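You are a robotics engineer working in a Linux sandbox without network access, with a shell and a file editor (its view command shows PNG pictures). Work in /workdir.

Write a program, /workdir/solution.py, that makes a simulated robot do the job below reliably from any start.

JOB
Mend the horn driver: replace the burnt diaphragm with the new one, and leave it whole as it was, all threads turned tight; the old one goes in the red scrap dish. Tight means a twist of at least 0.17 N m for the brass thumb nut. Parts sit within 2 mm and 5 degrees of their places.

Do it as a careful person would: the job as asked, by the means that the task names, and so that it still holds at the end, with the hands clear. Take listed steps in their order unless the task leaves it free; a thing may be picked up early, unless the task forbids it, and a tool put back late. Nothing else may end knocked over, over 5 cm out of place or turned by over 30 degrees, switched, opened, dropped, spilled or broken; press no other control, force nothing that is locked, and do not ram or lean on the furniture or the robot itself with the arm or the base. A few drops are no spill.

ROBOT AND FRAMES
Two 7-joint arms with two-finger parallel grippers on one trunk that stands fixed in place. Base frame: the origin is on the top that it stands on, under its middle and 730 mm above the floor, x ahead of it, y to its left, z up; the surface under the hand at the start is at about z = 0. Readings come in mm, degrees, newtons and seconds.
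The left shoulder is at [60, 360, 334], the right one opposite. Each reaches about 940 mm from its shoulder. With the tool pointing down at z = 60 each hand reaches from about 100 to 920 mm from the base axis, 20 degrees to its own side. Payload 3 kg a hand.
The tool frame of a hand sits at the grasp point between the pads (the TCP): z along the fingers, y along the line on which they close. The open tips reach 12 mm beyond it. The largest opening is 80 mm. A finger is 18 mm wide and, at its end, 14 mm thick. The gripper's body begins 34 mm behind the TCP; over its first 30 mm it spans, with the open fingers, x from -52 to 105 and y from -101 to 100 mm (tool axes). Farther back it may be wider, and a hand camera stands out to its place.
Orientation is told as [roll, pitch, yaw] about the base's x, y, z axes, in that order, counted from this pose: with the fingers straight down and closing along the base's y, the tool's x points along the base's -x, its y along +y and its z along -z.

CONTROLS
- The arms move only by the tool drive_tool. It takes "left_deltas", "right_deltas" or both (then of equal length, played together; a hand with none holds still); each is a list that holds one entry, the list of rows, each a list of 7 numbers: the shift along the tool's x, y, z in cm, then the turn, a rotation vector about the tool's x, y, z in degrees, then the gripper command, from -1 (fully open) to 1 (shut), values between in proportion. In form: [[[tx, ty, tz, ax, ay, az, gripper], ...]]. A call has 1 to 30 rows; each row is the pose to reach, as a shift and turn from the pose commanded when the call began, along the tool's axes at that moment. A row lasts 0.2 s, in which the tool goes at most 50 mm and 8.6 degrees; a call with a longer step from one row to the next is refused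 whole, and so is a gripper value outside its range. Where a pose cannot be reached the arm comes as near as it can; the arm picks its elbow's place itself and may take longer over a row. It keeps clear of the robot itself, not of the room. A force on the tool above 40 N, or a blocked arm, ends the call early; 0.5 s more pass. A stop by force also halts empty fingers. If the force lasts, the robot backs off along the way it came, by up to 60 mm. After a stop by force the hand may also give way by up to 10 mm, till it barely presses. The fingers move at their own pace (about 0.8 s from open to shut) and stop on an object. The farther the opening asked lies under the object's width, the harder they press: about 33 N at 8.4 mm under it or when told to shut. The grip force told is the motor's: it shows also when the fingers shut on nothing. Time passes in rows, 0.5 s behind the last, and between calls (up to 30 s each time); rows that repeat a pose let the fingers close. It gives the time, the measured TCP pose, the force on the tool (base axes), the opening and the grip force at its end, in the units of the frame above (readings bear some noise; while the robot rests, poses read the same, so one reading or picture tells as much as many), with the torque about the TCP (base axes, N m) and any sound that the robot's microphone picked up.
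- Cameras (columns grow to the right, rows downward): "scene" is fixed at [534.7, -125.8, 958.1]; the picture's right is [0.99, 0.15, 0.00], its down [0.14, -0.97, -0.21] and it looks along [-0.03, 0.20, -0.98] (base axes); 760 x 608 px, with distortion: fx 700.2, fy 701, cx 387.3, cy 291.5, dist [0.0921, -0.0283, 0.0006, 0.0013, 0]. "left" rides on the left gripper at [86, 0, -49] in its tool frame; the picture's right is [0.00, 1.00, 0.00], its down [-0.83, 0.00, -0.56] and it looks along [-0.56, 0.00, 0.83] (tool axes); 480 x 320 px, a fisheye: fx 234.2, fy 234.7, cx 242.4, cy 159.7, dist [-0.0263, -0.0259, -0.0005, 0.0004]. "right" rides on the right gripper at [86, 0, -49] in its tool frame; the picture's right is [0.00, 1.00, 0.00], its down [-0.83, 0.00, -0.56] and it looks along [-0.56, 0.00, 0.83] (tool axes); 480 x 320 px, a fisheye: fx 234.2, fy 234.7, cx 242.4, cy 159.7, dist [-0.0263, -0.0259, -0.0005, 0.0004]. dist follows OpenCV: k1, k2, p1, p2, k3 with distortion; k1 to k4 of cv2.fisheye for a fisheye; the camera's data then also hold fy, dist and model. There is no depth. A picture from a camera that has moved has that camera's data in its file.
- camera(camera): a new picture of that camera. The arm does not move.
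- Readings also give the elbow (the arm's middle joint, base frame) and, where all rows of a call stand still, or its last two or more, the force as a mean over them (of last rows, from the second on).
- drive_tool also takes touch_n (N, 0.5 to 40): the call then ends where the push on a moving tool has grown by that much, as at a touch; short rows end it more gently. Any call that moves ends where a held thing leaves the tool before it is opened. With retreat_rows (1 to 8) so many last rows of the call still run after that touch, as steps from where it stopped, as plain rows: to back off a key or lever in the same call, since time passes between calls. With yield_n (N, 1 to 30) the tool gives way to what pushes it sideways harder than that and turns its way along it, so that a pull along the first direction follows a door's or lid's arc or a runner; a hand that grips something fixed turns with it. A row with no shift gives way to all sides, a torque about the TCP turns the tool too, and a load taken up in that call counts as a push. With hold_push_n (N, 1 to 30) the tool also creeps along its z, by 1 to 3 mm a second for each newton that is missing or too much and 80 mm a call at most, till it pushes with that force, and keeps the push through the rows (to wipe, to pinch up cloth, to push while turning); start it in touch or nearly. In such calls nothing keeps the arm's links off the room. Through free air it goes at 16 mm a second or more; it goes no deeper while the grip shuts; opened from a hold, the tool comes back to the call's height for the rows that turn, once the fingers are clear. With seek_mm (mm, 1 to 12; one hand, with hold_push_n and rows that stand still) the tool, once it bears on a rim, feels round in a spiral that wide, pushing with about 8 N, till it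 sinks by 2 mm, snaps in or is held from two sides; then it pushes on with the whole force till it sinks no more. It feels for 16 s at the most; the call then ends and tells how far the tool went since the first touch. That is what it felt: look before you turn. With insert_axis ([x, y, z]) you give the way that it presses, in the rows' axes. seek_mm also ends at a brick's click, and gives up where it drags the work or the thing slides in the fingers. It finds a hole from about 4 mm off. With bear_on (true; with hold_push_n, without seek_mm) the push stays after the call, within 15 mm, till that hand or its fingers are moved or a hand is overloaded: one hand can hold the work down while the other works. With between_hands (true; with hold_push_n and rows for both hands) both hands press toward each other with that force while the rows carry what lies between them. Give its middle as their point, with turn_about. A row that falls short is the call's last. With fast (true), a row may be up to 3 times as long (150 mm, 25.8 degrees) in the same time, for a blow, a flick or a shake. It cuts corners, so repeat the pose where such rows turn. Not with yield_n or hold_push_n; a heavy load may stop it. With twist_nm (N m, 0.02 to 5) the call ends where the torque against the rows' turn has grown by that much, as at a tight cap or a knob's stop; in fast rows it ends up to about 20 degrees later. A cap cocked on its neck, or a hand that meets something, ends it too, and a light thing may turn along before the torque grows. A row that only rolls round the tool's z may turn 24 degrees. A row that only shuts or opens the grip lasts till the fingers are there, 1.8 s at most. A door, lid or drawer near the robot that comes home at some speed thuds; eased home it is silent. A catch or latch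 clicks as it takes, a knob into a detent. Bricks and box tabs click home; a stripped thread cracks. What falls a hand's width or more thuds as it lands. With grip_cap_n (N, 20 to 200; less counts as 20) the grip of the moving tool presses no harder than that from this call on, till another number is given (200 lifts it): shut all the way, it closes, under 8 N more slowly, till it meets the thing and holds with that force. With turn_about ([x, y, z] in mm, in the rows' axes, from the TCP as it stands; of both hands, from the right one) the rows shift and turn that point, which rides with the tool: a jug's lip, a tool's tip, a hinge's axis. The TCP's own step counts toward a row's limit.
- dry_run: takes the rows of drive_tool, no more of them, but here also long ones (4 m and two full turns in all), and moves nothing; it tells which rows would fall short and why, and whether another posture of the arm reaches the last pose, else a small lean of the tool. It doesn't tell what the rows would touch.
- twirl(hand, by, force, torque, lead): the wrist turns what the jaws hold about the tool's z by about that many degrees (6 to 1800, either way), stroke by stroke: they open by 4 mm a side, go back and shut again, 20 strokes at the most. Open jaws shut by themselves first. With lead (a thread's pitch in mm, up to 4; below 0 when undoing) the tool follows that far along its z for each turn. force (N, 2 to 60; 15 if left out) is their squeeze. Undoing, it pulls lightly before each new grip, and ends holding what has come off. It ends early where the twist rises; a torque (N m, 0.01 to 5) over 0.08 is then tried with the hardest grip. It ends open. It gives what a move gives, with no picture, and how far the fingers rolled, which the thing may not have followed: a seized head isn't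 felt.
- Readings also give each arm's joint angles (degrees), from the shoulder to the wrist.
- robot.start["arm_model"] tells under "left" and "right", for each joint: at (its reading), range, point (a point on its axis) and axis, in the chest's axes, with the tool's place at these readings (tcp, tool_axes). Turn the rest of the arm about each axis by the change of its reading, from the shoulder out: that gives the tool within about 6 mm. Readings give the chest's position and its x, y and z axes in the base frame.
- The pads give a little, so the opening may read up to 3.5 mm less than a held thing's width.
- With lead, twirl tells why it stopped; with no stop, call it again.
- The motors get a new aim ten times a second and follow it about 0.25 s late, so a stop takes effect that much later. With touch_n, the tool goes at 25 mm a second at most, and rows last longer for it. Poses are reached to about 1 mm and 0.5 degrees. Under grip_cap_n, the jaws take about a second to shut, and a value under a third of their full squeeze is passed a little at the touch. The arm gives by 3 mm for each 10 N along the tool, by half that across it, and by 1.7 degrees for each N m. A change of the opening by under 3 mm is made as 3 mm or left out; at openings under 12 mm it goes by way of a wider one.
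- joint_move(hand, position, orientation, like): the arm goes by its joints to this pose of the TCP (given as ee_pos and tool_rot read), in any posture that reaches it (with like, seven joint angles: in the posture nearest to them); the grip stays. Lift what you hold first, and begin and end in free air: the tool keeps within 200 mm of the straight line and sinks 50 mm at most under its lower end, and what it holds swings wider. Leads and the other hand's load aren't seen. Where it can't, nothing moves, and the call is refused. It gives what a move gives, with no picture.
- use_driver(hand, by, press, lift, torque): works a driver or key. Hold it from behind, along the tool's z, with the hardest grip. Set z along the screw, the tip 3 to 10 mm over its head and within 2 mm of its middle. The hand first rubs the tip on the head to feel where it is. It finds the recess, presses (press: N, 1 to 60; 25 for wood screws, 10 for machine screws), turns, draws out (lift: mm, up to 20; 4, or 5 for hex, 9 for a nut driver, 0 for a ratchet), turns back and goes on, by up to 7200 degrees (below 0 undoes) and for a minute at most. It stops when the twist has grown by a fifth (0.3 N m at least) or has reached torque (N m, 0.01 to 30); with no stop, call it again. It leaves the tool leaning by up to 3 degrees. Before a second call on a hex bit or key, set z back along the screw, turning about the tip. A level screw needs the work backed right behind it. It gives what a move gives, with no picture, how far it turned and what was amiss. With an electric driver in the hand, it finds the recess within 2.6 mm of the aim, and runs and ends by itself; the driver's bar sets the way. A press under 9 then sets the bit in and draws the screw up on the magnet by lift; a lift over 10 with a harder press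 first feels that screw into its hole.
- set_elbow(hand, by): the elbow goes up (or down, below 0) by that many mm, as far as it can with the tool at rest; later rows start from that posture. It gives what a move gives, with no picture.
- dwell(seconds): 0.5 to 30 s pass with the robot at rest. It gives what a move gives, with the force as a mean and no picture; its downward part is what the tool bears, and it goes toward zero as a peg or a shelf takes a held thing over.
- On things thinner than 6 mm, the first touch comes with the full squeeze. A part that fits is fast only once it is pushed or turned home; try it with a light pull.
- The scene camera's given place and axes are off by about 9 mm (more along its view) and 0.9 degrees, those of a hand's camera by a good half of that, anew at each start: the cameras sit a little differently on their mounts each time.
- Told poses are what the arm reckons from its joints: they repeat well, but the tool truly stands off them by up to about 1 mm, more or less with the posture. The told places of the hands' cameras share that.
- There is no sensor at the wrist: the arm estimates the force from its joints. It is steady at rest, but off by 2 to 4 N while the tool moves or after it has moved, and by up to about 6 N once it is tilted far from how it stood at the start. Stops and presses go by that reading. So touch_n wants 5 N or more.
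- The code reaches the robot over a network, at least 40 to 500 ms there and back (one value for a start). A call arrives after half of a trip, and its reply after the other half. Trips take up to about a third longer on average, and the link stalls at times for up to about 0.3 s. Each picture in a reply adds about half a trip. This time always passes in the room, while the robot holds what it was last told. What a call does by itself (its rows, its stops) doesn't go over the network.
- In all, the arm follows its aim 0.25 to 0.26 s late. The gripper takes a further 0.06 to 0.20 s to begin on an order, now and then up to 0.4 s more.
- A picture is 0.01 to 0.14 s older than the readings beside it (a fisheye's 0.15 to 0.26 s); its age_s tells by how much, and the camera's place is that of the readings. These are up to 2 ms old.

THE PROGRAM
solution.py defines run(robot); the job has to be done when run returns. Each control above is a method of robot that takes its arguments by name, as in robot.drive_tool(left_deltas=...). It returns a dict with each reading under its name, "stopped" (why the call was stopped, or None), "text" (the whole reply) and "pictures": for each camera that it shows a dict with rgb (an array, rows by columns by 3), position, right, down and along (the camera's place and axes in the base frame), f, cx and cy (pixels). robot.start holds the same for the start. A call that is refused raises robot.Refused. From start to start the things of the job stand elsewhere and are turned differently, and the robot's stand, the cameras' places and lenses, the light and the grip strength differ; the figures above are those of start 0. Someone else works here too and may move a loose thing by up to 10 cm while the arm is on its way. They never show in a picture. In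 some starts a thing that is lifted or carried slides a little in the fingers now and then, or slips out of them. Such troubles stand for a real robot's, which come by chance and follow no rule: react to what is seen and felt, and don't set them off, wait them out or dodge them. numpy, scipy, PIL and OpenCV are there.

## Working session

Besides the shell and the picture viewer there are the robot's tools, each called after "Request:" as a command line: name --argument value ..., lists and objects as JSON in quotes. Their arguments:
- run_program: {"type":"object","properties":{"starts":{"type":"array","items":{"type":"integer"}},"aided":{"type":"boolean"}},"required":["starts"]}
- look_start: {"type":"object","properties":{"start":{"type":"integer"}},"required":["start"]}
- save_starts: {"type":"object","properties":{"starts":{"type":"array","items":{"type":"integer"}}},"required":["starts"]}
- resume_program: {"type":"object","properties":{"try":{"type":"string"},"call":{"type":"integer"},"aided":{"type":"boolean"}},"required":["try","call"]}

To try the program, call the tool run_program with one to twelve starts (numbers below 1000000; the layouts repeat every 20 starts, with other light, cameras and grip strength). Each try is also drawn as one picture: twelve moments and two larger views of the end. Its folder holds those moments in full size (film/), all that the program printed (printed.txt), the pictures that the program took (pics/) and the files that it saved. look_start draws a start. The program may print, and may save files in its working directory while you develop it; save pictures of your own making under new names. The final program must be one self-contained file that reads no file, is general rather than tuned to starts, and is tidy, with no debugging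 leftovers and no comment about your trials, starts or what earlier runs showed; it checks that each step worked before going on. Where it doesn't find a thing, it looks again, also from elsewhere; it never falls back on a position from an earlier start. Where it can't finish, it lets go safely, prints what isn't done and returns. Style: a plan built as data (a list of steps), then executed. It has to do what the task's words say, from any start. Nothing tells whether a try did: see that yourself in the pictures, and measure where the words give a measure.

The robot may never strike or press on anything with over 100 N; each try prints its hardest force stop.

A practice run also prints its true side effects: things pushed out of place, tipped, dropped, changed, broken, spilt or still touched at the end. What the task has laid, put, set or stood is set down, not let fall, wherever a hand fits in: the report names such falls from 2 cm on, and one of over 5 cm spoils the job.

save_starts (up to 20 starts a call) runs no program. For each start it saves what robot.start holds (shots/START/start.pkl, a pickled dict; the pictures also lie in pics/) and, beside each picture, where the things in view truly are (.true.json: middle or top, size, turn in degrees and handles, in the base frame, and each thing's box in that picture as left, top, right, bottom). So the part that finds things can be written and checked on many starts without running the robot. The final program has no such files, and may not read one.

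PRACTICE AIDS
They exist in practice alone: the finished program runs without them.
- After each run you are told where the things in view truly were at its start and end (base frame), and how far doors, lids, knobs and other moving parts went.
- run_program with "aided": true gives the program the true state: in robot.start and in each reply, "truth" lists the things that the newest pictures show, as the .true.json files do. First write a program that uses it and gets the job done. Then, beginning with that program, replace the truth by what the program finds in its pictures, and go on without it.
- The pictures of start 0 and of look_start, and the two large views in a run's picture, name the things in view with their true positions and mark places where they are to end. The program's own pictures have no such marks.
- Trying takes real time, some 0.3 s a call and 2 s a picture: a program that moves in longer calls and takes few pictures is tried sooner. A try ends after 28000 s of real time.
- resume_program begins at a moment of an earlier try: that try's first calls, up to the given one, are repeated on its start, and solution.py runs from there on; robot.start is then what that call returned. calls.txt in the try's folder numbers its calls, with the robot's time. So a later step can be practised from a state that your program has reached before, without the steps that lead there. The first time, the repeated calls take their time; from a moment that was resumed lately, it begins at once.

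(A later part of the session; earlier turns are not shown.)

Request:
run_program --starts '[20,21,22,23,24,25,26,27,28,29,30,31]' --aided true

```text
start 20: the program ran to its end; ended at 1118 s after 499 calls; force stops 0; side effects: none; picture: runs/021_start20/film.png
truly, at the start (base frame, mm): new diaphragm middle [563.0, 27.0, 18.0], turned -121.0 degrees; driver cover middle [417.0, 7.0, 67.0], turned 45.0 degrees; brass thumb nut middle [390.0, -21.0, 86.0], turned 45.0 degrees; brass thumb nut middle [445.0, 35.0, 86.0], turned 45.0 degrees; red scrap dish top [575.0, 158.0, 13.0], turned 45.0 degrees; horn driver leaflet middle [293.0, 289.0, 133.0], turned 41.0 degrees; red scrap dish middle [575.0, 158.0, 20.0], turned 45.0 degrees; horn driver magnet middle [417.0, 7.0, 51.0], turned 45.0 degrees; orange cloth middle [492.0, 518.0, 19.0], its own corners [[582.0, 475.0, 1.0], [563.0, 558.0, 1.0], [448.0, 513.0, 23.0], [507.0, 464.0, 1.0]], 22% lying open; driver repair board middle [421.0, 3.0, 8.0], turned 45.0 degrees
truly, at the end (base frame, mm): new diaphragm middle [417.0, 4.0, 58.0], turned 135.0 degrees; driver cover middle [417.0, 4.0, 67.0], turned 45.0 degrees; brass thumb nut middle [389.0, -23.0, 86.0], turned -105.0 degrees; brass thumb nut middle [445.0, 32.0, 86.0], turned -103.0 degrees; burnt diaphragm middle [576.0, 156.0, 22.0], turned 44.0 degrees; red scrap dish top [575.0, 156.0, 13.0], turned 45.0 degrees; horn driver magnet middle [417.0, 4.0, 51.0], turned 45.0 degrees; driver repair board middle [421.0, 1.0, 8.0], turned 45.0 degrees; red scrap dish middle [575.0, 156.0, 20.0], turned 45.0 degrees; horn driver leaflet middle [293.0, 289.0, 133.0], turned 41.0 degrees; orange cloth middle [492.0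, 518.0, 19.0], its own corners [[582.0, 475.0, 1.0], [563.0, 558.0, 1.0], [448.0, 513.0, 23.0], [507.0, 464.0, 1.0]], 22% lying open
scrap burnt diaphragm: the burnt diaphragm slipped out of the fingers
seat felt pad: the felt pad slipped out of the fingers
seat felt pad: the felt pad slipped out of the fingers
seat near nut: the near nut slipped out of the fingers
seat near nut: the near nut slipped out of the fingers
The horn driver is mended.

start 21: the program ran to its end; ended at 1087 s after 485 calls; force stops 0; side effects: none; picture: runs/021_start21/film.png
truly, at the start (base frame, mm): new diaphragm middle [605.0, -13.0, 9.0], turned 69.0 degrees; driver cover middle [417.0, 7.0, 67.0], turned 45.0 degrees; brass thumb nut middle [390.0, -21.0, 86.0], turned 45.0 degrees; brass thumb nut middle [445.0, 35.0, 86.0], turned 45.0 degrees; red scrap dish top [575.0, 158.0, 13.0], turned 45.0 degrees; red scrap dish middle [575.0, 158.0, 20.0], turned 45.0 degrees; horn driver magnet middle [417.0, 7.0, 51.0], turned 45.0 degrees; orange cloth middle [492.0, 518.0, 19.0], its own corners [[582.0, 475.0, 1.0], [563.0, 558.0, 1.0], [448.0, 513.0, 23.0], [507.0, 464.0, 1.0]], 22% lying open; driver repair board middle [421.0, 3.0, 8.0], turned 45.0 degrees; horn driver leaflet middle [272.0, 269.0, 133.0], turned 52.0 degrees
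truly, at the end (base frame, mm): new diaphragm middle [417.0, 8.0, 58.0], turned 3.0 degrees; driver cover middle [417.0, 9.0, 67.0], turned 45.0 degrees; brass thumb nut middle [389.0, -20.0, 86.0], turned -80.0 degrees; brass thumb nut middle [445.0, 35.0, 86.0], turned -86.0 degrees; burnt diaphragm middle [574.0, 160.0, 22.0], turned 45.0 degrees; red scrap dish top [575.0, 158.0, 13.0], turned 45.0 degrees; horn driver magnet middle [417.0, 8.0, 51.0], turned 45.0 degrees; driver repair board middle [420.0, 4.0, 8.0], turned 45.0 degrees; red scrap dish middle [575.0, 158.0, 20.0], turned 45.0 degrees; horn driver leaflet middle [272.0, 269.0, 133.0], turned 52.0 degrees; orange cloth middle [492.0, 518.0, 19.0], its own corners [[582.0, 475.0, 1.0], [563.0, 558.0, 1.0], [448.0, 513.0, 23.0], [507.0, 464.0, 1.0]], 22% lying open
park felt pad: the felt pad slipped out of the fingers
seat near nut: the near nut slipped out of the fingers
The horn driver is mended.

start 22: the program ran to its end; ended at 1090 s after 419 calls; force stops 0; side effects: none; picture: runs/021_start22/film.png
truly, at the start (base frame, mm): new diaphragm middle [633.0, 48.0, 14.0], turned -173.0 degrees; driver cover middle [417.0, 7.0, 67.0], turned 45.0 degrees; brass thumb nut middle [390.0, -21.0, 86.0], turned 45.0 degrees; brass thumb nut middle [445.0, 35.0, 86.0], turned 45.0 degrees; red scrap dish top [575.0, 158.0, 13.0], turned 45.0 degrees; horn driver leaflet middle [296.0, 298.0, 133.0], turned 34.0 degrees; red scrap dish middle [575.0, 158.0, 20.0], turned 45.0 degrees; orange cloth middle [492.0, 518.0, 19.0], its own corners [[582.0, 475.0, 1.0], [563.0, 558.0, 1.0], [448.0, 513.0, 23.0], [507.0, 464.0, 1.0]], 22% lying open
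truly, at the end (base frame, mm): new diaphragm middle [418.0, 5.0, 58.0], turned -89.0 degrees; driver cover middle [418.0, 5.0, 67.0], turned 45.0 degrees; brass thumb nut middle [390.0, -23.0, 86.0], turned -77.0 degrees; brass thumb nut middle [446.0, 32.0, 86.0], turned -80.0 degrees; burnt diaphragm middle [576.0, 157.0, 22.0], turned 45.0 degrees; red scrap dish top [575.0, 155.0, 13.0], turned 45.0 degrees; horn driver magnet middle [418.0, 4.0, 51.0], turned 45.0 degrees; driver repair board middle [421.0, 1.0, 8.0], turned 45.0 degrees; red scrap dish middle [575.0, 155.0, 20.0], turned 45.0 degrees; horn driver leaflet middle [296.0, 298.0, 133.0], turned 34.0 degrees; orange cloth middle [492.0, 518.0, 19.0], its own corners [[582.0, 475.0, 1.0], [563.0, 558.0, 1.0], [448.0, 513.0, 23.0], [507.0, 464.0, 1.0]], 22% lying open
seat felt pad: the felt pad slipped out of the fingers
The horn driver is mended.

start 23: the program ran to its end; ended at 1255 s after 552 calls; force stops 0; side effects: none; picture: runs/021_start23/film.png
truly, at the start (base frame, mm): new diaphragm middle [582.0, 19.0, 18.0], turned 65.0 degrees; driver cover middle [417.0, 7.0, 67.0], turned 45.0 degrees; brass thumb nut middle [390.0, -21.0, 86.0], turned 45.0 degrees; brass thumb nut middle [445.0, 35.0, 86.0], turned 45.0 degrees; red scrap dish top [509.0, 145.0, 13.0], turned -145.0 degrees; orange cloth middle [491.0, 519.0, 19.0], its own corners [[582.0, 476.0, 1.0], [563.0, 558.0, 1.0], [447.0, 513.0, 23.0], [507.0, 464.0, 1.0]], 22% lying open; red scrap dish middle [509.0, 145.0, 20.0], turned -145.0 degrees; horn driver magnet middle [417.0, 7.0, 51.0], turned 45.0 degrees; driver repair board middle [421.0, 3.0, 8.0], turned 45.0 degrees; horn driver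 leaflet middle [247.0, 231.0, 133.0], turned 33.0 degrees
truly, at the end (base frame, mm): new diaphragm middle [419.0, 5.0, 58.0], turned 94.0 degrees; driver cover middle [419.0, 5.0, 67.0], turned 44.0 degrees; brass thumb nut middle [391.0, -22.0, 86.0], turned -77.0 degrees; brass thumb nut middle [446.0, 32.0, 86.0], turned -79.0 degrees; burnt diaphragm middle [510.0, 143.0, 22.0], turned 35.0 degrees; red scrap dish top [510.0, 143.0, 13.0], turned -145.0 degrees; horn driver magnet middle [418.0, 5.0, 51.0], turned 44.0 degrees; driver repair board middle [422.0, 1.0, 8.0], turned 45.0 degrees; red scrap dish middle [510.0, 143.0, 20.0], turned -145.0 degrees; horn driver leaflet middle [247.0, 231.0, 133.0], turned 33.0 degrees; orange cloth middle [491.0, 519.0, 19.0], its own corners [[582.0, 476.0, 1.0], [563.0, 558.0, 1.0], [447.0, 513.0, 23.0], [507.0, 464.0, 1.0]], 22% lying open
park near nut: the near nut slipped out of the fingers
seat felt pad: the felt pad slipped out of the fingers
seat near nut: the near nut slipped out of the fingers
seat near nut: the near nut slipped out of the fingers
seat near nut: the near nut slipped out of the fingers
seat near nut: the near nut slipped out of the fingers
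seat far nut: the far nut slipped out of the fingers
The horn driver is mended.

start 24: the program ran to its end; ended at 1150 s after 519 calls; force stops 0; side effects: none; picture: runs/021_start24/film.png
truly, at the start (base frame, mm): new diaphragm middle [593.0, 27.0, 18.0], turned 54.0 degrees; driver cover middle [417.0, 7.0, 67.0], turned 45.0 degrees; brass thumb nut middle [390.0, -21.0, 86.0], turned 45.0 degrees; brass thumb nut middle [445.0, 35.0, 86.0], turned 45.0 degrees; red scrap dish top [575.0, 158.0, 13.0], turned 45.0 degrees; red scrap dish middle [575.0, 158.0, 20.0], turned 45.0 degrees; horn driver magnet middle [417.0, 7.0, 51.0], turned 45.0 degrees; horn driver leaflet middle [227.0, 229.0, 133.0], turned 40.0 degrees; driver repair board middle [421.0, 3.0, 8.0], turned 45.0 degrees; orange cloth middle [492.0, 518.0, 19.0], its own corners [[582.0, 475.0, 1.0], [563.0, 558.0, 1.0], [448.0, 513.0, 23.0], [507.0, 464.0, 1.0]], 22% lying open
truly, at the end (base frame, mm): new diaphragm middle [417.0, 6.0, 58.0], turned 69.0 degrees; driver cover middle [417.0, 6.0, 67.0], turned 45.0 degrees; brass thumb nut middle [389.0, -22.0, 86.0], turned 107.0 degrees; brass thumb nut middle [445.0, 33.0, 86.0], turned 136.0 degrees; burnt diaphragm middle [577.0, 157.0, 22.0], turned 45.0 degrees; red scrap dish top [574.0, 157.0, 13.0], turned 45.0 degrees; horn driver magnet middle [417.0, 6.0, 51.0], turned 45.0 degrees; driver repair board middle [420.0, 2.0, 8.0], turned 45.0 degrees; red scrap dish middle [574.0, 157.0, 20.0], turned 45.0 degrees; horn driver leaflet middle [227.0, 229.0, 133.0], turned 40.0 degrees; orange cloth middle [492.0, 518.0, 19.0], its own corners [[582.0, 475.0, 1.0], [563.0, 558.0, 1.0], [448.0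, 513.0, 23.0], [507.0, 464.0, 1.0]], 22% lying open
park near nut: the near nut slipped out of the fingers
park far nut: the far nut slipped out of the fingers
park felt pad: the felt pad slipped out of the fingers
seat felt pad: the felt pad slipped out of the fingers
seat far nut: the far nut slipped out of the fingers
seat far nut: the far nut slipped out of the fingers
The horn driver is mended.

start 25: the program ran to its end; ended at 1253 s after 554 calls; force stops 0; side effects: none; picture: runs/021_start25/film.png
truly, at the start (base frame, mm): new diaphragm middle [627.0, 35.0, 10.0], turned -65.0 degrees; driver cover middle [417.0, 7.0, 67.0], turned 45.0 degrees; brass thumb nut middle [390.0, -21.0, 86.0], turned 45.0 degrees; brass thumb nut middle [445.0, 35.0, 86.0], turned 45.0 degrees; red scrap dish top [575.0, 158.0, 13.0], turned 45.0 degrees; red scrap dish middle [575.0, 158.0, 20.0], turned 45.0 degrees; orange cloth middle [491.0, 519.0, 19.0], its own corners [[582.0, 476.0, 1.0], [563.0, 558.0, 1.0], [447.0, 513.0, 23.0], [507.0, 464.0, 1.0]], 22% lying open; horn driver leaflet middle [232.0, 254.0, 133.0], turned 43.0 degrees; horn driver magnet middle [417.0, 7.0, 51.0], turned 45.0 degrees; driver repair board middle [421.0, 4.0, 8.0], turned 45.0 degrees
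truly, at the end (base frame, mm): new diaphragm middle [416.0, 5.0, 58.0], turned 29.0 degrees; driver cover middle [416.0, 4.0, 67.0], turned 45.0 degrees; brass thumb nut middle [388.0, -23.0, 86.0], turned -77.0 degrees; brass thumb nut middle [443.0, 32.0, 86.0], turned 39.0 degrees; burnt diaphragm middle [573.0, 157.0, 22.0], turned 16.0 degrees; red scrap dish top [573.0, 156.0, 13.0], turned 45.0 degrees; horn driver magnet middle [416.0, 4.0, 51.0], turned 45.0 degrees; driver repair board middle [419.0, 1.0, 8.0], turned 45.0 degrees; red scrap dish middle [573.0, 156.0, 20.0], turned 45.0 degrees; horn driver leaflet middle [232.0, 254.0, 133.0], turned 43.0 degrees; orange cloth middle [491.0, 519.0, 19.0], its own corners [[582.0, 476.0, 1.0], [563.0, 558.0, 1.0], [447.0, 513.0, 23.0], [507.0, 464.0, 1.0]], 22% lying open
park felt pad: the felt pad slipped out of the fingers
scrap burnt diaphragm: the burnt diaphragm slipped out of the fingers
scrap burnt diaphragm: the burnt diaphragm slipped out of the fingers
scrap burnt diaphragm: the burnt diaphragm slipped out of the fingers
seat near nut: the near nut slipped out of the fingers
seat far nut: the far nut slipped out of the fingers
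The horn driver is mended.

start 26: the program ran to its end; ended at 1374 s after 561 calls; force stops 0; side effects: none; picture: runs/021_start26/film.png
truly, at the start (base frame, mm): new diaphragm middle [618.0, 13.0, 9.0], turned -175.0 degrees; driver cover middle [417.0, 7.0, 67.0], turned 45.0 degrees; brass thumb nut middle [390.0, -21.0, 86.0], turned 45.0 degrees; brass thumb nut middle [445.0, 35.0, 86.0], turned 45.0 degrees; red scrap dish top [575.0, 158.0, 13.0], turned 45.0 degrees; red scrap dish middle [575.0, 158.0, 20.0], turned 45.0 degrees; horn driver magnet middle [417.0, 7.0, 51.0], turned 45.0 degrees; orange cloth middle [491.0, 519.0, 19.0], its own corners [[582.0, 476.0, 1.0], [563.0, 558.0, 1.0], [447.0, 513.0, 23.0], [507.0, 464.0, 1.0]], 22% lying open; horn driver leaflet middle [201.0, 219.0, 133.0], turned 45.0 degrees; driver repair board middle [421.0, 4.0, 8.0], turned 45.0 degrees
truly, at the end (base frame, mm): new diaphragm middle [417.0, 5.0, 58.0], turned -101.0 degrees; driver cover middle [418.0, 5.0, 67.0], turned 45.0 degrees; brass thumb nut middle [389.0, -23.0, 86.0], turned -89.0 degrees; brass thumb nut middle [445.0, 32.0, 86.0], turned -1.0 degrees; burnt diaphragm middle [576.0, 156.0, 22.0], turned 45.0 degrees; red scrap dish top [575.0, 155.0, 13.0], turned 45.0 degrees; horn driver magnet middle [417.0, 5.0, 51.0], turned 45.0 degrees; driver repair board middle [421.0, 1.0, 8.0], turned 45.0 degrees; red scrap dish middle [575.0, 155.0, 20.0], turned 45.0 degrees; horn driver leaflet middle [201.0, 219.0, 133.0], turned 45.0 degrees; orange cloth middle [491.0, 519.0, 19.0], its own corners [[582.0, 476.0, 1.0], [563.0, 558.0, 1.0], [447.0, 513.0, 23.0], [507.0, 464.0, 1.0]], 22% lying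 open
park felt pad: the felt pad slipped out of the fingers
seat far nut: the far nut slipped out of the fingers
seat far nut: the far nut slipped out of the fingers
seat far nut: the far nut slipped out of the fingers
seat far nut: the hand did not get where it was sent
The horn driver is mended.

start 27: the program ran to its end; ended at 1216 s after 545 calls; force stops 0; side effects: none; picture: runs/021_start27/film.png
truly, at the start (base frame, mm): new diaphragm middle [598.0, -10.0, 9.0], turned -20.0 degrees; driver cover middle [417.0, 7.0, 67.0], turned 45.0 degrees; brass thumb nut middle [390.0, -21.0, 86.0], turned 45.0 degrees; brass thumb nut middle [445.0, 35.0, 86.0], turned 45.0 degrees; red scrap dish top [575.0, 158.0, 13.0], turned 45.0 degrees; red scrap dish middle [575.0, 158.0, 20.0], turned 45.0 degrees; orange cloth middle [492.0, 518.0, 19.0], its own corners [[582.0, 475.0, 1.0], [563.0, 558.0, 1.0], [448.0, 513.0, 23.0], [507.0, 464.0, 1.0]], 22% lying open; horn driver leaflet middle [272.0, 261.0, 133.0], turned 58.0 degrees; horn driver magnet middle [417.0, 7.0, 51.0], turned 45.0 degrees
truly, at the end (base frame, mm): new diaphragm middle [416.0, 8.0, 58.0], turned 55.0 degrees; driver cover middle [416.0, 8.0, 67.0], turned 44.0 degrees; brass thumb nut middle [388.0, -20.0, 86.0], turned -84.0 degrees; brass thumb nut middle [444.0, 35.0, 86.0], turned -167.0 degrees; burnt diaphragm middle [575.0, 157.0, 22.0], turned 44.0 degrees; red scrap dish top [574.0, 158.0, 13.0], turned 45.0 degrees; horn driver magnet middle [416.0, 7.0, 51.0], turned 45.0 degrees; driver repair board middle [420.0, 4.0, 8.0], turned 45.0 degrees; horn driver leaflet middle [272.0, 257.0, 133.0], turned 58.0 degrees; red scrap dish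 middle [574.0, 158.0, 20.0], turned 45.0 degrees; orange cloth middle [492.0, 518.0, 19.0], its own corners [[582.0, 475.0, 1.0], [563.0, 558.0, 1.0], [448.0, 513.0, 23.0], [507.0, 464.0, 1.0]], 22% lying open
park felt pad: the felt pad slipped out of the fingers
park felt pad: the felt pad slipped out of the fingers
seat felt pad: the fingers met something on the way to the felt pad
seat far nut: the far nut slipped out of the fingers
seat far nut: the far nut slipped out of the fingers
seat far nut: the far nut is no longer where it was
The horn driver is mended.

start 28: the program ran to its end; ended at 798 s after 351 calls; force stops 2, the hardest at 40 N; side effects: none; picture: runs/021_start28/film.png
truly, at the start (base frame, mm): new diaphragm middle [619.0, -1.0, 9.0], turned 14.0 degrees; driver cover middle [417.0, 7.0, 67.0], turned 45.0 degrees; brass thumb nut middle [390.0, -21.0, 86.0], turned 45.0 degrees; brass thumb nut middle [445.0, 35.0, 86.0], turned 45.0 degrees; red scrap dish top [530.0, 158.0, 13.0], turned 1.0 degrees; horn driver leaflet middle [264.0, 284.0, 133.0], turned 53.0 degrees; red scrap dish middle [530.0, 158.0, 20.0], turned 1.0 degrees; orange cloth middle [492.0, 518.0, 19.0], its own corners [[582.0, 475.0, 1.0], [563.0, 558.0, 1.0], [448.0, 513.0, 23.0], [507.0, 464.0, 1.0]], 22% lying open; horn driver magnet middle [417.0, 7.0, 51.0], turned 45.0 degrees; driver repair board middle [421.0, 3.0, 8.0], turned 45.0 degrees
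truly, at the end (base frame, mm): new diaphragm middle [619.0, -1.0, 9.0], turned 14.0 degrees; felt pad middle [353.0, -101.0, 15.0], turned 45.0 degrees; driver cover middle [287.0, -54.0, 21.0], turned 45.0 degrees; brass thumb nut middle [370.0, -165.0, 16.0], turned -60.0 degrees; brass thumb nut middle [402.0, -138.0, 16.0], turned -60.0 degrees; burnt diaphragm middle [530.0, 159.0, 22.0], turned 0.0 degrees; red scrap dish top [530.0, 158.0, 13.0], turned 1.0 degrees; red scrap dish middle [530.0, 158.0, 20.0], turned 1.0 degrees; horn driver magnet middle [417.0, 7.0, 51.0], turned 45.0 degrees; driver repair board middle [421.0, 3.0, 8.0], turned 45.0 degrees; horn driver leaflet middle [264.0, 284.0, 133.0], turned 53.0 degrees; orange cloth middle [492.0, 518.0, 19.0], its own corners [[582.0, 475.0, 1.0], [563.0, 558.0, 1.0], [448.0, 513.0, 23.0], [507.0, 464.0, 1.0]], 22% lying open
seat new diaphragm: the new diaphragm was not found
seat new diaphragm: the new diaphragm was not found
seat new diaphragm: the new diaphragm was not found
seat new diaphragm: the new diaphragm was not found
seat new diaphragm: the new diaphragm was not found
seat new diaphragm: the new diaphragm was not found
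seat new diaphragm: the new diaphragm was not found
seat new diaphragm: the new diaphragm was not found
Not done: seat new diaphragm, seat felt pad, centre felt pad, seat cover, seat near nut, tighten near nut, seat far nut, tighten far nut, inspect burnt diaphragm

start 29: the program ran to its end; ended at 1022 s after 428 calls; force stops 0; side effects: none; picture: runs/021_start29/film.png
truly, at the start (base frame, mm): new diaphragm middle [566.0, 33.0, 18.0], turned 4.0 degrees; driver cover middle [417.0, 7.0, 67.0], turned 45.0 degrees; brass thumb nut middle [390.0, -21.0, 86.0], turned 45.0 degrees; brass thumb nut middle [445.0, 35.0, 86.0], turned 45.0 degrees; red scrap dish top [575.0, 158.0, 13.0], turned 45.0 degrees; red scrap dish middle [575.0, 158.0, 20.0], turned 45.0 degrees; horn driver leaflet middle [260.0, 276.0, 133.0], turned 46.0 degrees; orange cloth middle [492.0, 518.0, 19.0], its own corners [[582.0, 475.0, 1.0], [563.0, 558.0, 1.0], [448.0, 513.0, 23.0], [507.0, 464.0, 1.0]], 22% lying open; horn driver magnet middle [417.0, 7.0, 51.0], turned 45.0 degrees; driver repair board middle [421.0, 3.0, 8.0], turned 45.0 degrees
truly, at the end (base frame, mm): new diaphragm middle [415.0, 7.0, 58.0], turned -102.0 degrees; driver cover middle [416.0, 7.0, 67.0], turned 45.0 degrees; brass thumb nut middle [388.0, -21.0, 86.0], turned 109.0 degrees; brass thumb nut middle [444.0, 34.0, 86.0], turned -78.0 degrees; burnt diaphragm middle [574.0, 159.0, 22.0], turned 51.0 degrees; red scrap dish top [574.0, 157.0, 13.0], turned 45.0 degrees; horn driver magnet middle [416.0, 7.0, 51.0], turned 45.0 degrees; driver repair board middle [420.0, 3.0, 8.0], turned 45.0 degrees; red scrap dish middle [574.0, 157.0, 20.0], turned 45.0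 degrees; horn driver leaflet middle [260.0, 276.0, 133.0], turned 46.0 degrees; orange cloth middle [492.0, 518.0, 19.0], its own corners [[582.0, 475.0, 1.0], [563.0, 558.0, 1.0], [448.0, 513.0, 23.0], [507.0, 464.0, 1.0]], 22% lying open
park near nut: the near nut slipped out of the fingers
The horn driver is mended.

start 30: the program ran to its end; ended at 1132 s after 470 calls; force stops 0; side effects: none; picture: runs/021_start30/film.png
truly, at the start (base frame, mm): new diaphragm middle [617.0, 47.0, 18.0], turned -121.0 degrees; driver cover middle [417.0, 7.0, 67.0], turned 45.0 degrees; brass thumb nut middle [390.0, -21.0, 86.0], turned 45.0 degrees; brass thumb nut middle [445.0, 35.0, 86.0], turned 45.0 degrees; red scrap dish top [543.0, 157.0, 13.0], turned 113.0 degrees; red scrap dish middle [543.0, 157.0, 20.0], turned 113.0 degrees; horn driver leaflet middle [187.0, 195.0, 133.0], turned 44.0 degrees; horn driver magnet middle [417.0, 7.0, 51.0], turned 45.0 degrees; orange cloth middle [491.0, 519.0, 19.0], its own corners [[582.0, 476.0, 1.0], [563.0, 558.0, 1.0], [447.0, 513.0, 23.0], [507.0, 464.0, 1.0]], 22% lying open; driver repair board middle [421.0, 4.0, 8.0], turned 45.0 degrees
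truly, at the end (base frame, mm): new diaphragm middle [415.0, 8.0, 58.0], turned -121.0 degrees; driver cover middle [416.0, 8.0, 67.0], turned 45.0 degrees; brass thumb nut middle [388.0, -20.0, 86.0], turned -82.0 degrees; brass thumb nut middle [443.0, 35.0, 86.0], turned -88.0 degrees; burnt diaphragm middle [541.0, 158.0, 22.0], turned 113.0 degrees; red scrap dish top [542.0, 157.0, 13.0], turned 113.0 degrees; horn driver magnet middle [415.0, 7.0, 51.0], turned 45.0 degrees; driver repair board middle [419.0, 4.0, 8.0], turned 45.0 degrees; red scrap dish middle [542.0, 157.0, 20.0], turned 113.0 degrees; horn driver leaflet middle [187.0, 195.0, 133.0], turned 44.0 degrees; orange cloth middle [491.0, 519.0, 19.0], its own corners [[582.0, 476.0, 1.0], [563.0, 558.0, 1.0], [447.0, 513.0, 23.0], [507.0, 464.0, 1.0]], 22% lying open
park felt pad: the felt pad slipped out of the fingers
seat cover: the cover is no longer where it was
seat cover: the cover slipped out of the fingers
seat far nut: the far nut slipped out of the fingers
seat far nut: the far nut slipped out of the fingers
The horn driver is mended.

start 31: the program ran to its end; ended at 1205 s after 503 calls; force stops 0; side effects: none; picture: runs/021_start31/film.png
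truly, at the start (base frame, mm): new diaphragm middle [561.0, 16.0, 18.0], turned 18.0 degrees; driver cover middle [417.0, 7.0, 67.0], turned 45.0 degrees; brass thumb nut middle [390.0, -21.0, 86.0], turned 45.0 degrees; brass thumb nut middle [445.0, 35.0, 86.0], turned 45.0 degrees; red scrap dish top [575.0, 158.0, 13.0], turned 45.0 degrees; horn driver leaflet middle [280.0, 283.0, 133.0], turned 54.0 degrees; red scrap dish middle [575.0, 158.0, 20.0], turned 45.0 degrees; horn driver magnet middle [417.0, 7.0, 51.0], turned 45.0 degrees; orange cloth middle [491.0, 519.0, 19.0], its own corners [[582.0, 476.0, 1.0], [563.0, 558.0, 1.0], [447.0, 513.0, 23.0], [507.0, 464.0, 1.0]], 22% lying open; driver repair board middle [421.0, 4.0, 8.0], turned 45.0 degrees
truly, at the end (base frame, mm): new diaphragm middle [416.0, 6.0, 58.0], turned -88.0 degrees; driver cover middle [416.0, 7.0, 67.0], turned 45.0 degrees; brass thumb nut middle [388.0, -21.0, 86.0], turned 8.0 degrees; brass thumb nut middle [444.0, 34.0, 86.0], turned -81.0 degrees; burnt diaphragm middle [575.0, 158.0, 22.0], turned 44.0 degrees; red scrap dish top [574.0, 157.0, 13.0], turned 45.0 degrees; horn driver magnet middle [416.0, 6.0, 51.0], turned 45.0 degrees; driver repair board middle [420.0, 3.0, 8.0], turned 45.0 degrees; red scrap dish middle [574.0, 157.0, 20.0], turned 45.0 degrees; horn driver leaflet middle [280.0, 283.0, 133.0], turned 54.0 degrees; orange cloth middle [491.0, 519.0, 19.0], its own corners [[582.0, 476.0, 1.0], [563.0, 558.0, 1.0], [447.0, 513.0, 23.0], [507.0, 464.0, 1.0]], 22% lying open
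park near nut: the near nut slipped out of the fingers
park near nut: the near nut slipped out of the fingers
park felt pad: the felt pad slipped out of the fingers
seat felt pad: the felt pad slipped out of the fingers
The horn driver is mended.
```

```bash
cd /workdir; ls; ls dev; ls runs 2>/dev/null | tail -30; cat dev/tl.sh; cat dev/build.sh
```

```text
__pycache__
dev
pics
runs
shots
solution.py
start0
base.py
build.sh
cal1.py
cal2.py
cal3.py
cases
cases.py
chroma.py
col.py
draw.py
e1.py
e2.py
e3.py
e4.py
e5.py
e6.py
ed.py
lg.sh
mkexp.py
mock.py
mounts.pkl
mounts2.pkl
moved.py
p1_v011.bak
p1_v013.bak
p1_v016.bak
p1_v018.bak
p1_v020.bak
p1_v021.bak
p1_vision.py
p2_job.py
p2_v011.bak
p2_v013.bak
p2_v016.bak
p2_v018.bak
p2_v020.bak
p2_v021.bak
pairs.py
pairs_COVER.pkl
pairs_DIAPHRAGM.pkl
pairs_NUT.pkl
pairs_PAD.pkl
pk.py
prog.py
prog_old.py
rec.py
sheet.py
short.sh
snaps.py
stress.py
t1.py
t10.py
t11.py
t2.py
t20.py
t21.py
t22.py
t23.py
t24.py
t25.py
t26.py
t27.py
t28.py
t29.py
t3.py
t30.py
t31.py
t32.py
t33.py
t34.py
t35.py
t36.py
t37.py
t38.py
t39.py
t4.py
t40.py
t41.py
t42.py
t43.py
t44.py
t46.py
t47.py
t48.py
t49.py
t5.py
t6.py
t7.py
t8.py
t9.py
tl.sh
tones.pkl
vis0.py
x1.py
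x2.py
x3.py
x4.py
018_start27
018_start28
018_start29
018_start30
018_start31
019_start30
020_start67
020_start68
020_start69
020_start71
020_start72
020_start73
020_start74
020_start75
020_start76
020_start77
020_start78
020_start86
021_start20
021_start21
021_start22
021_start23
021_start24
021_start25
021_start26
021_start27
021_start28
021_start29
021_start30
021_start31
#!/bin/sh
# tl.sh RUN PATTERN [n] : log from the last match of PATTERN on
n=$(grep -n "$2" ../runs/$1/log.txt | tail -1 | cut -d: -f1); sed -n "$n,\$p" ../runs/$1/log.txt | grep -v 'views_of>look>travel\|likely_places>look>' | sed -e 's/ T \[[^]]*\]//' -e 's/seat>take_squarely>//' -e 's/; the commanded pose.*//' -e 's/_move>move>move/mv/' -e 's/_find>find>search/F/' -e 's/the force on the tool changed by as much as was asked.*/touch/' -e "s/{'touch_n': /{t/" -e "s/{'grip_cap_n': /{g/" -e 's/stopped in row//' -e 's/(right hand)://' | cut -c1-${4:-210} | head -${3:-40}
#!/bin/sh
cd /workdir/dev; cat p1_vision.py p2_job.py > prog.py
if [ "$1" = rec ]; then cat prog.py rec.py > ../solution.py; elif [ "$1" = final ]; then cp prog.py ../solution.py; fi
```

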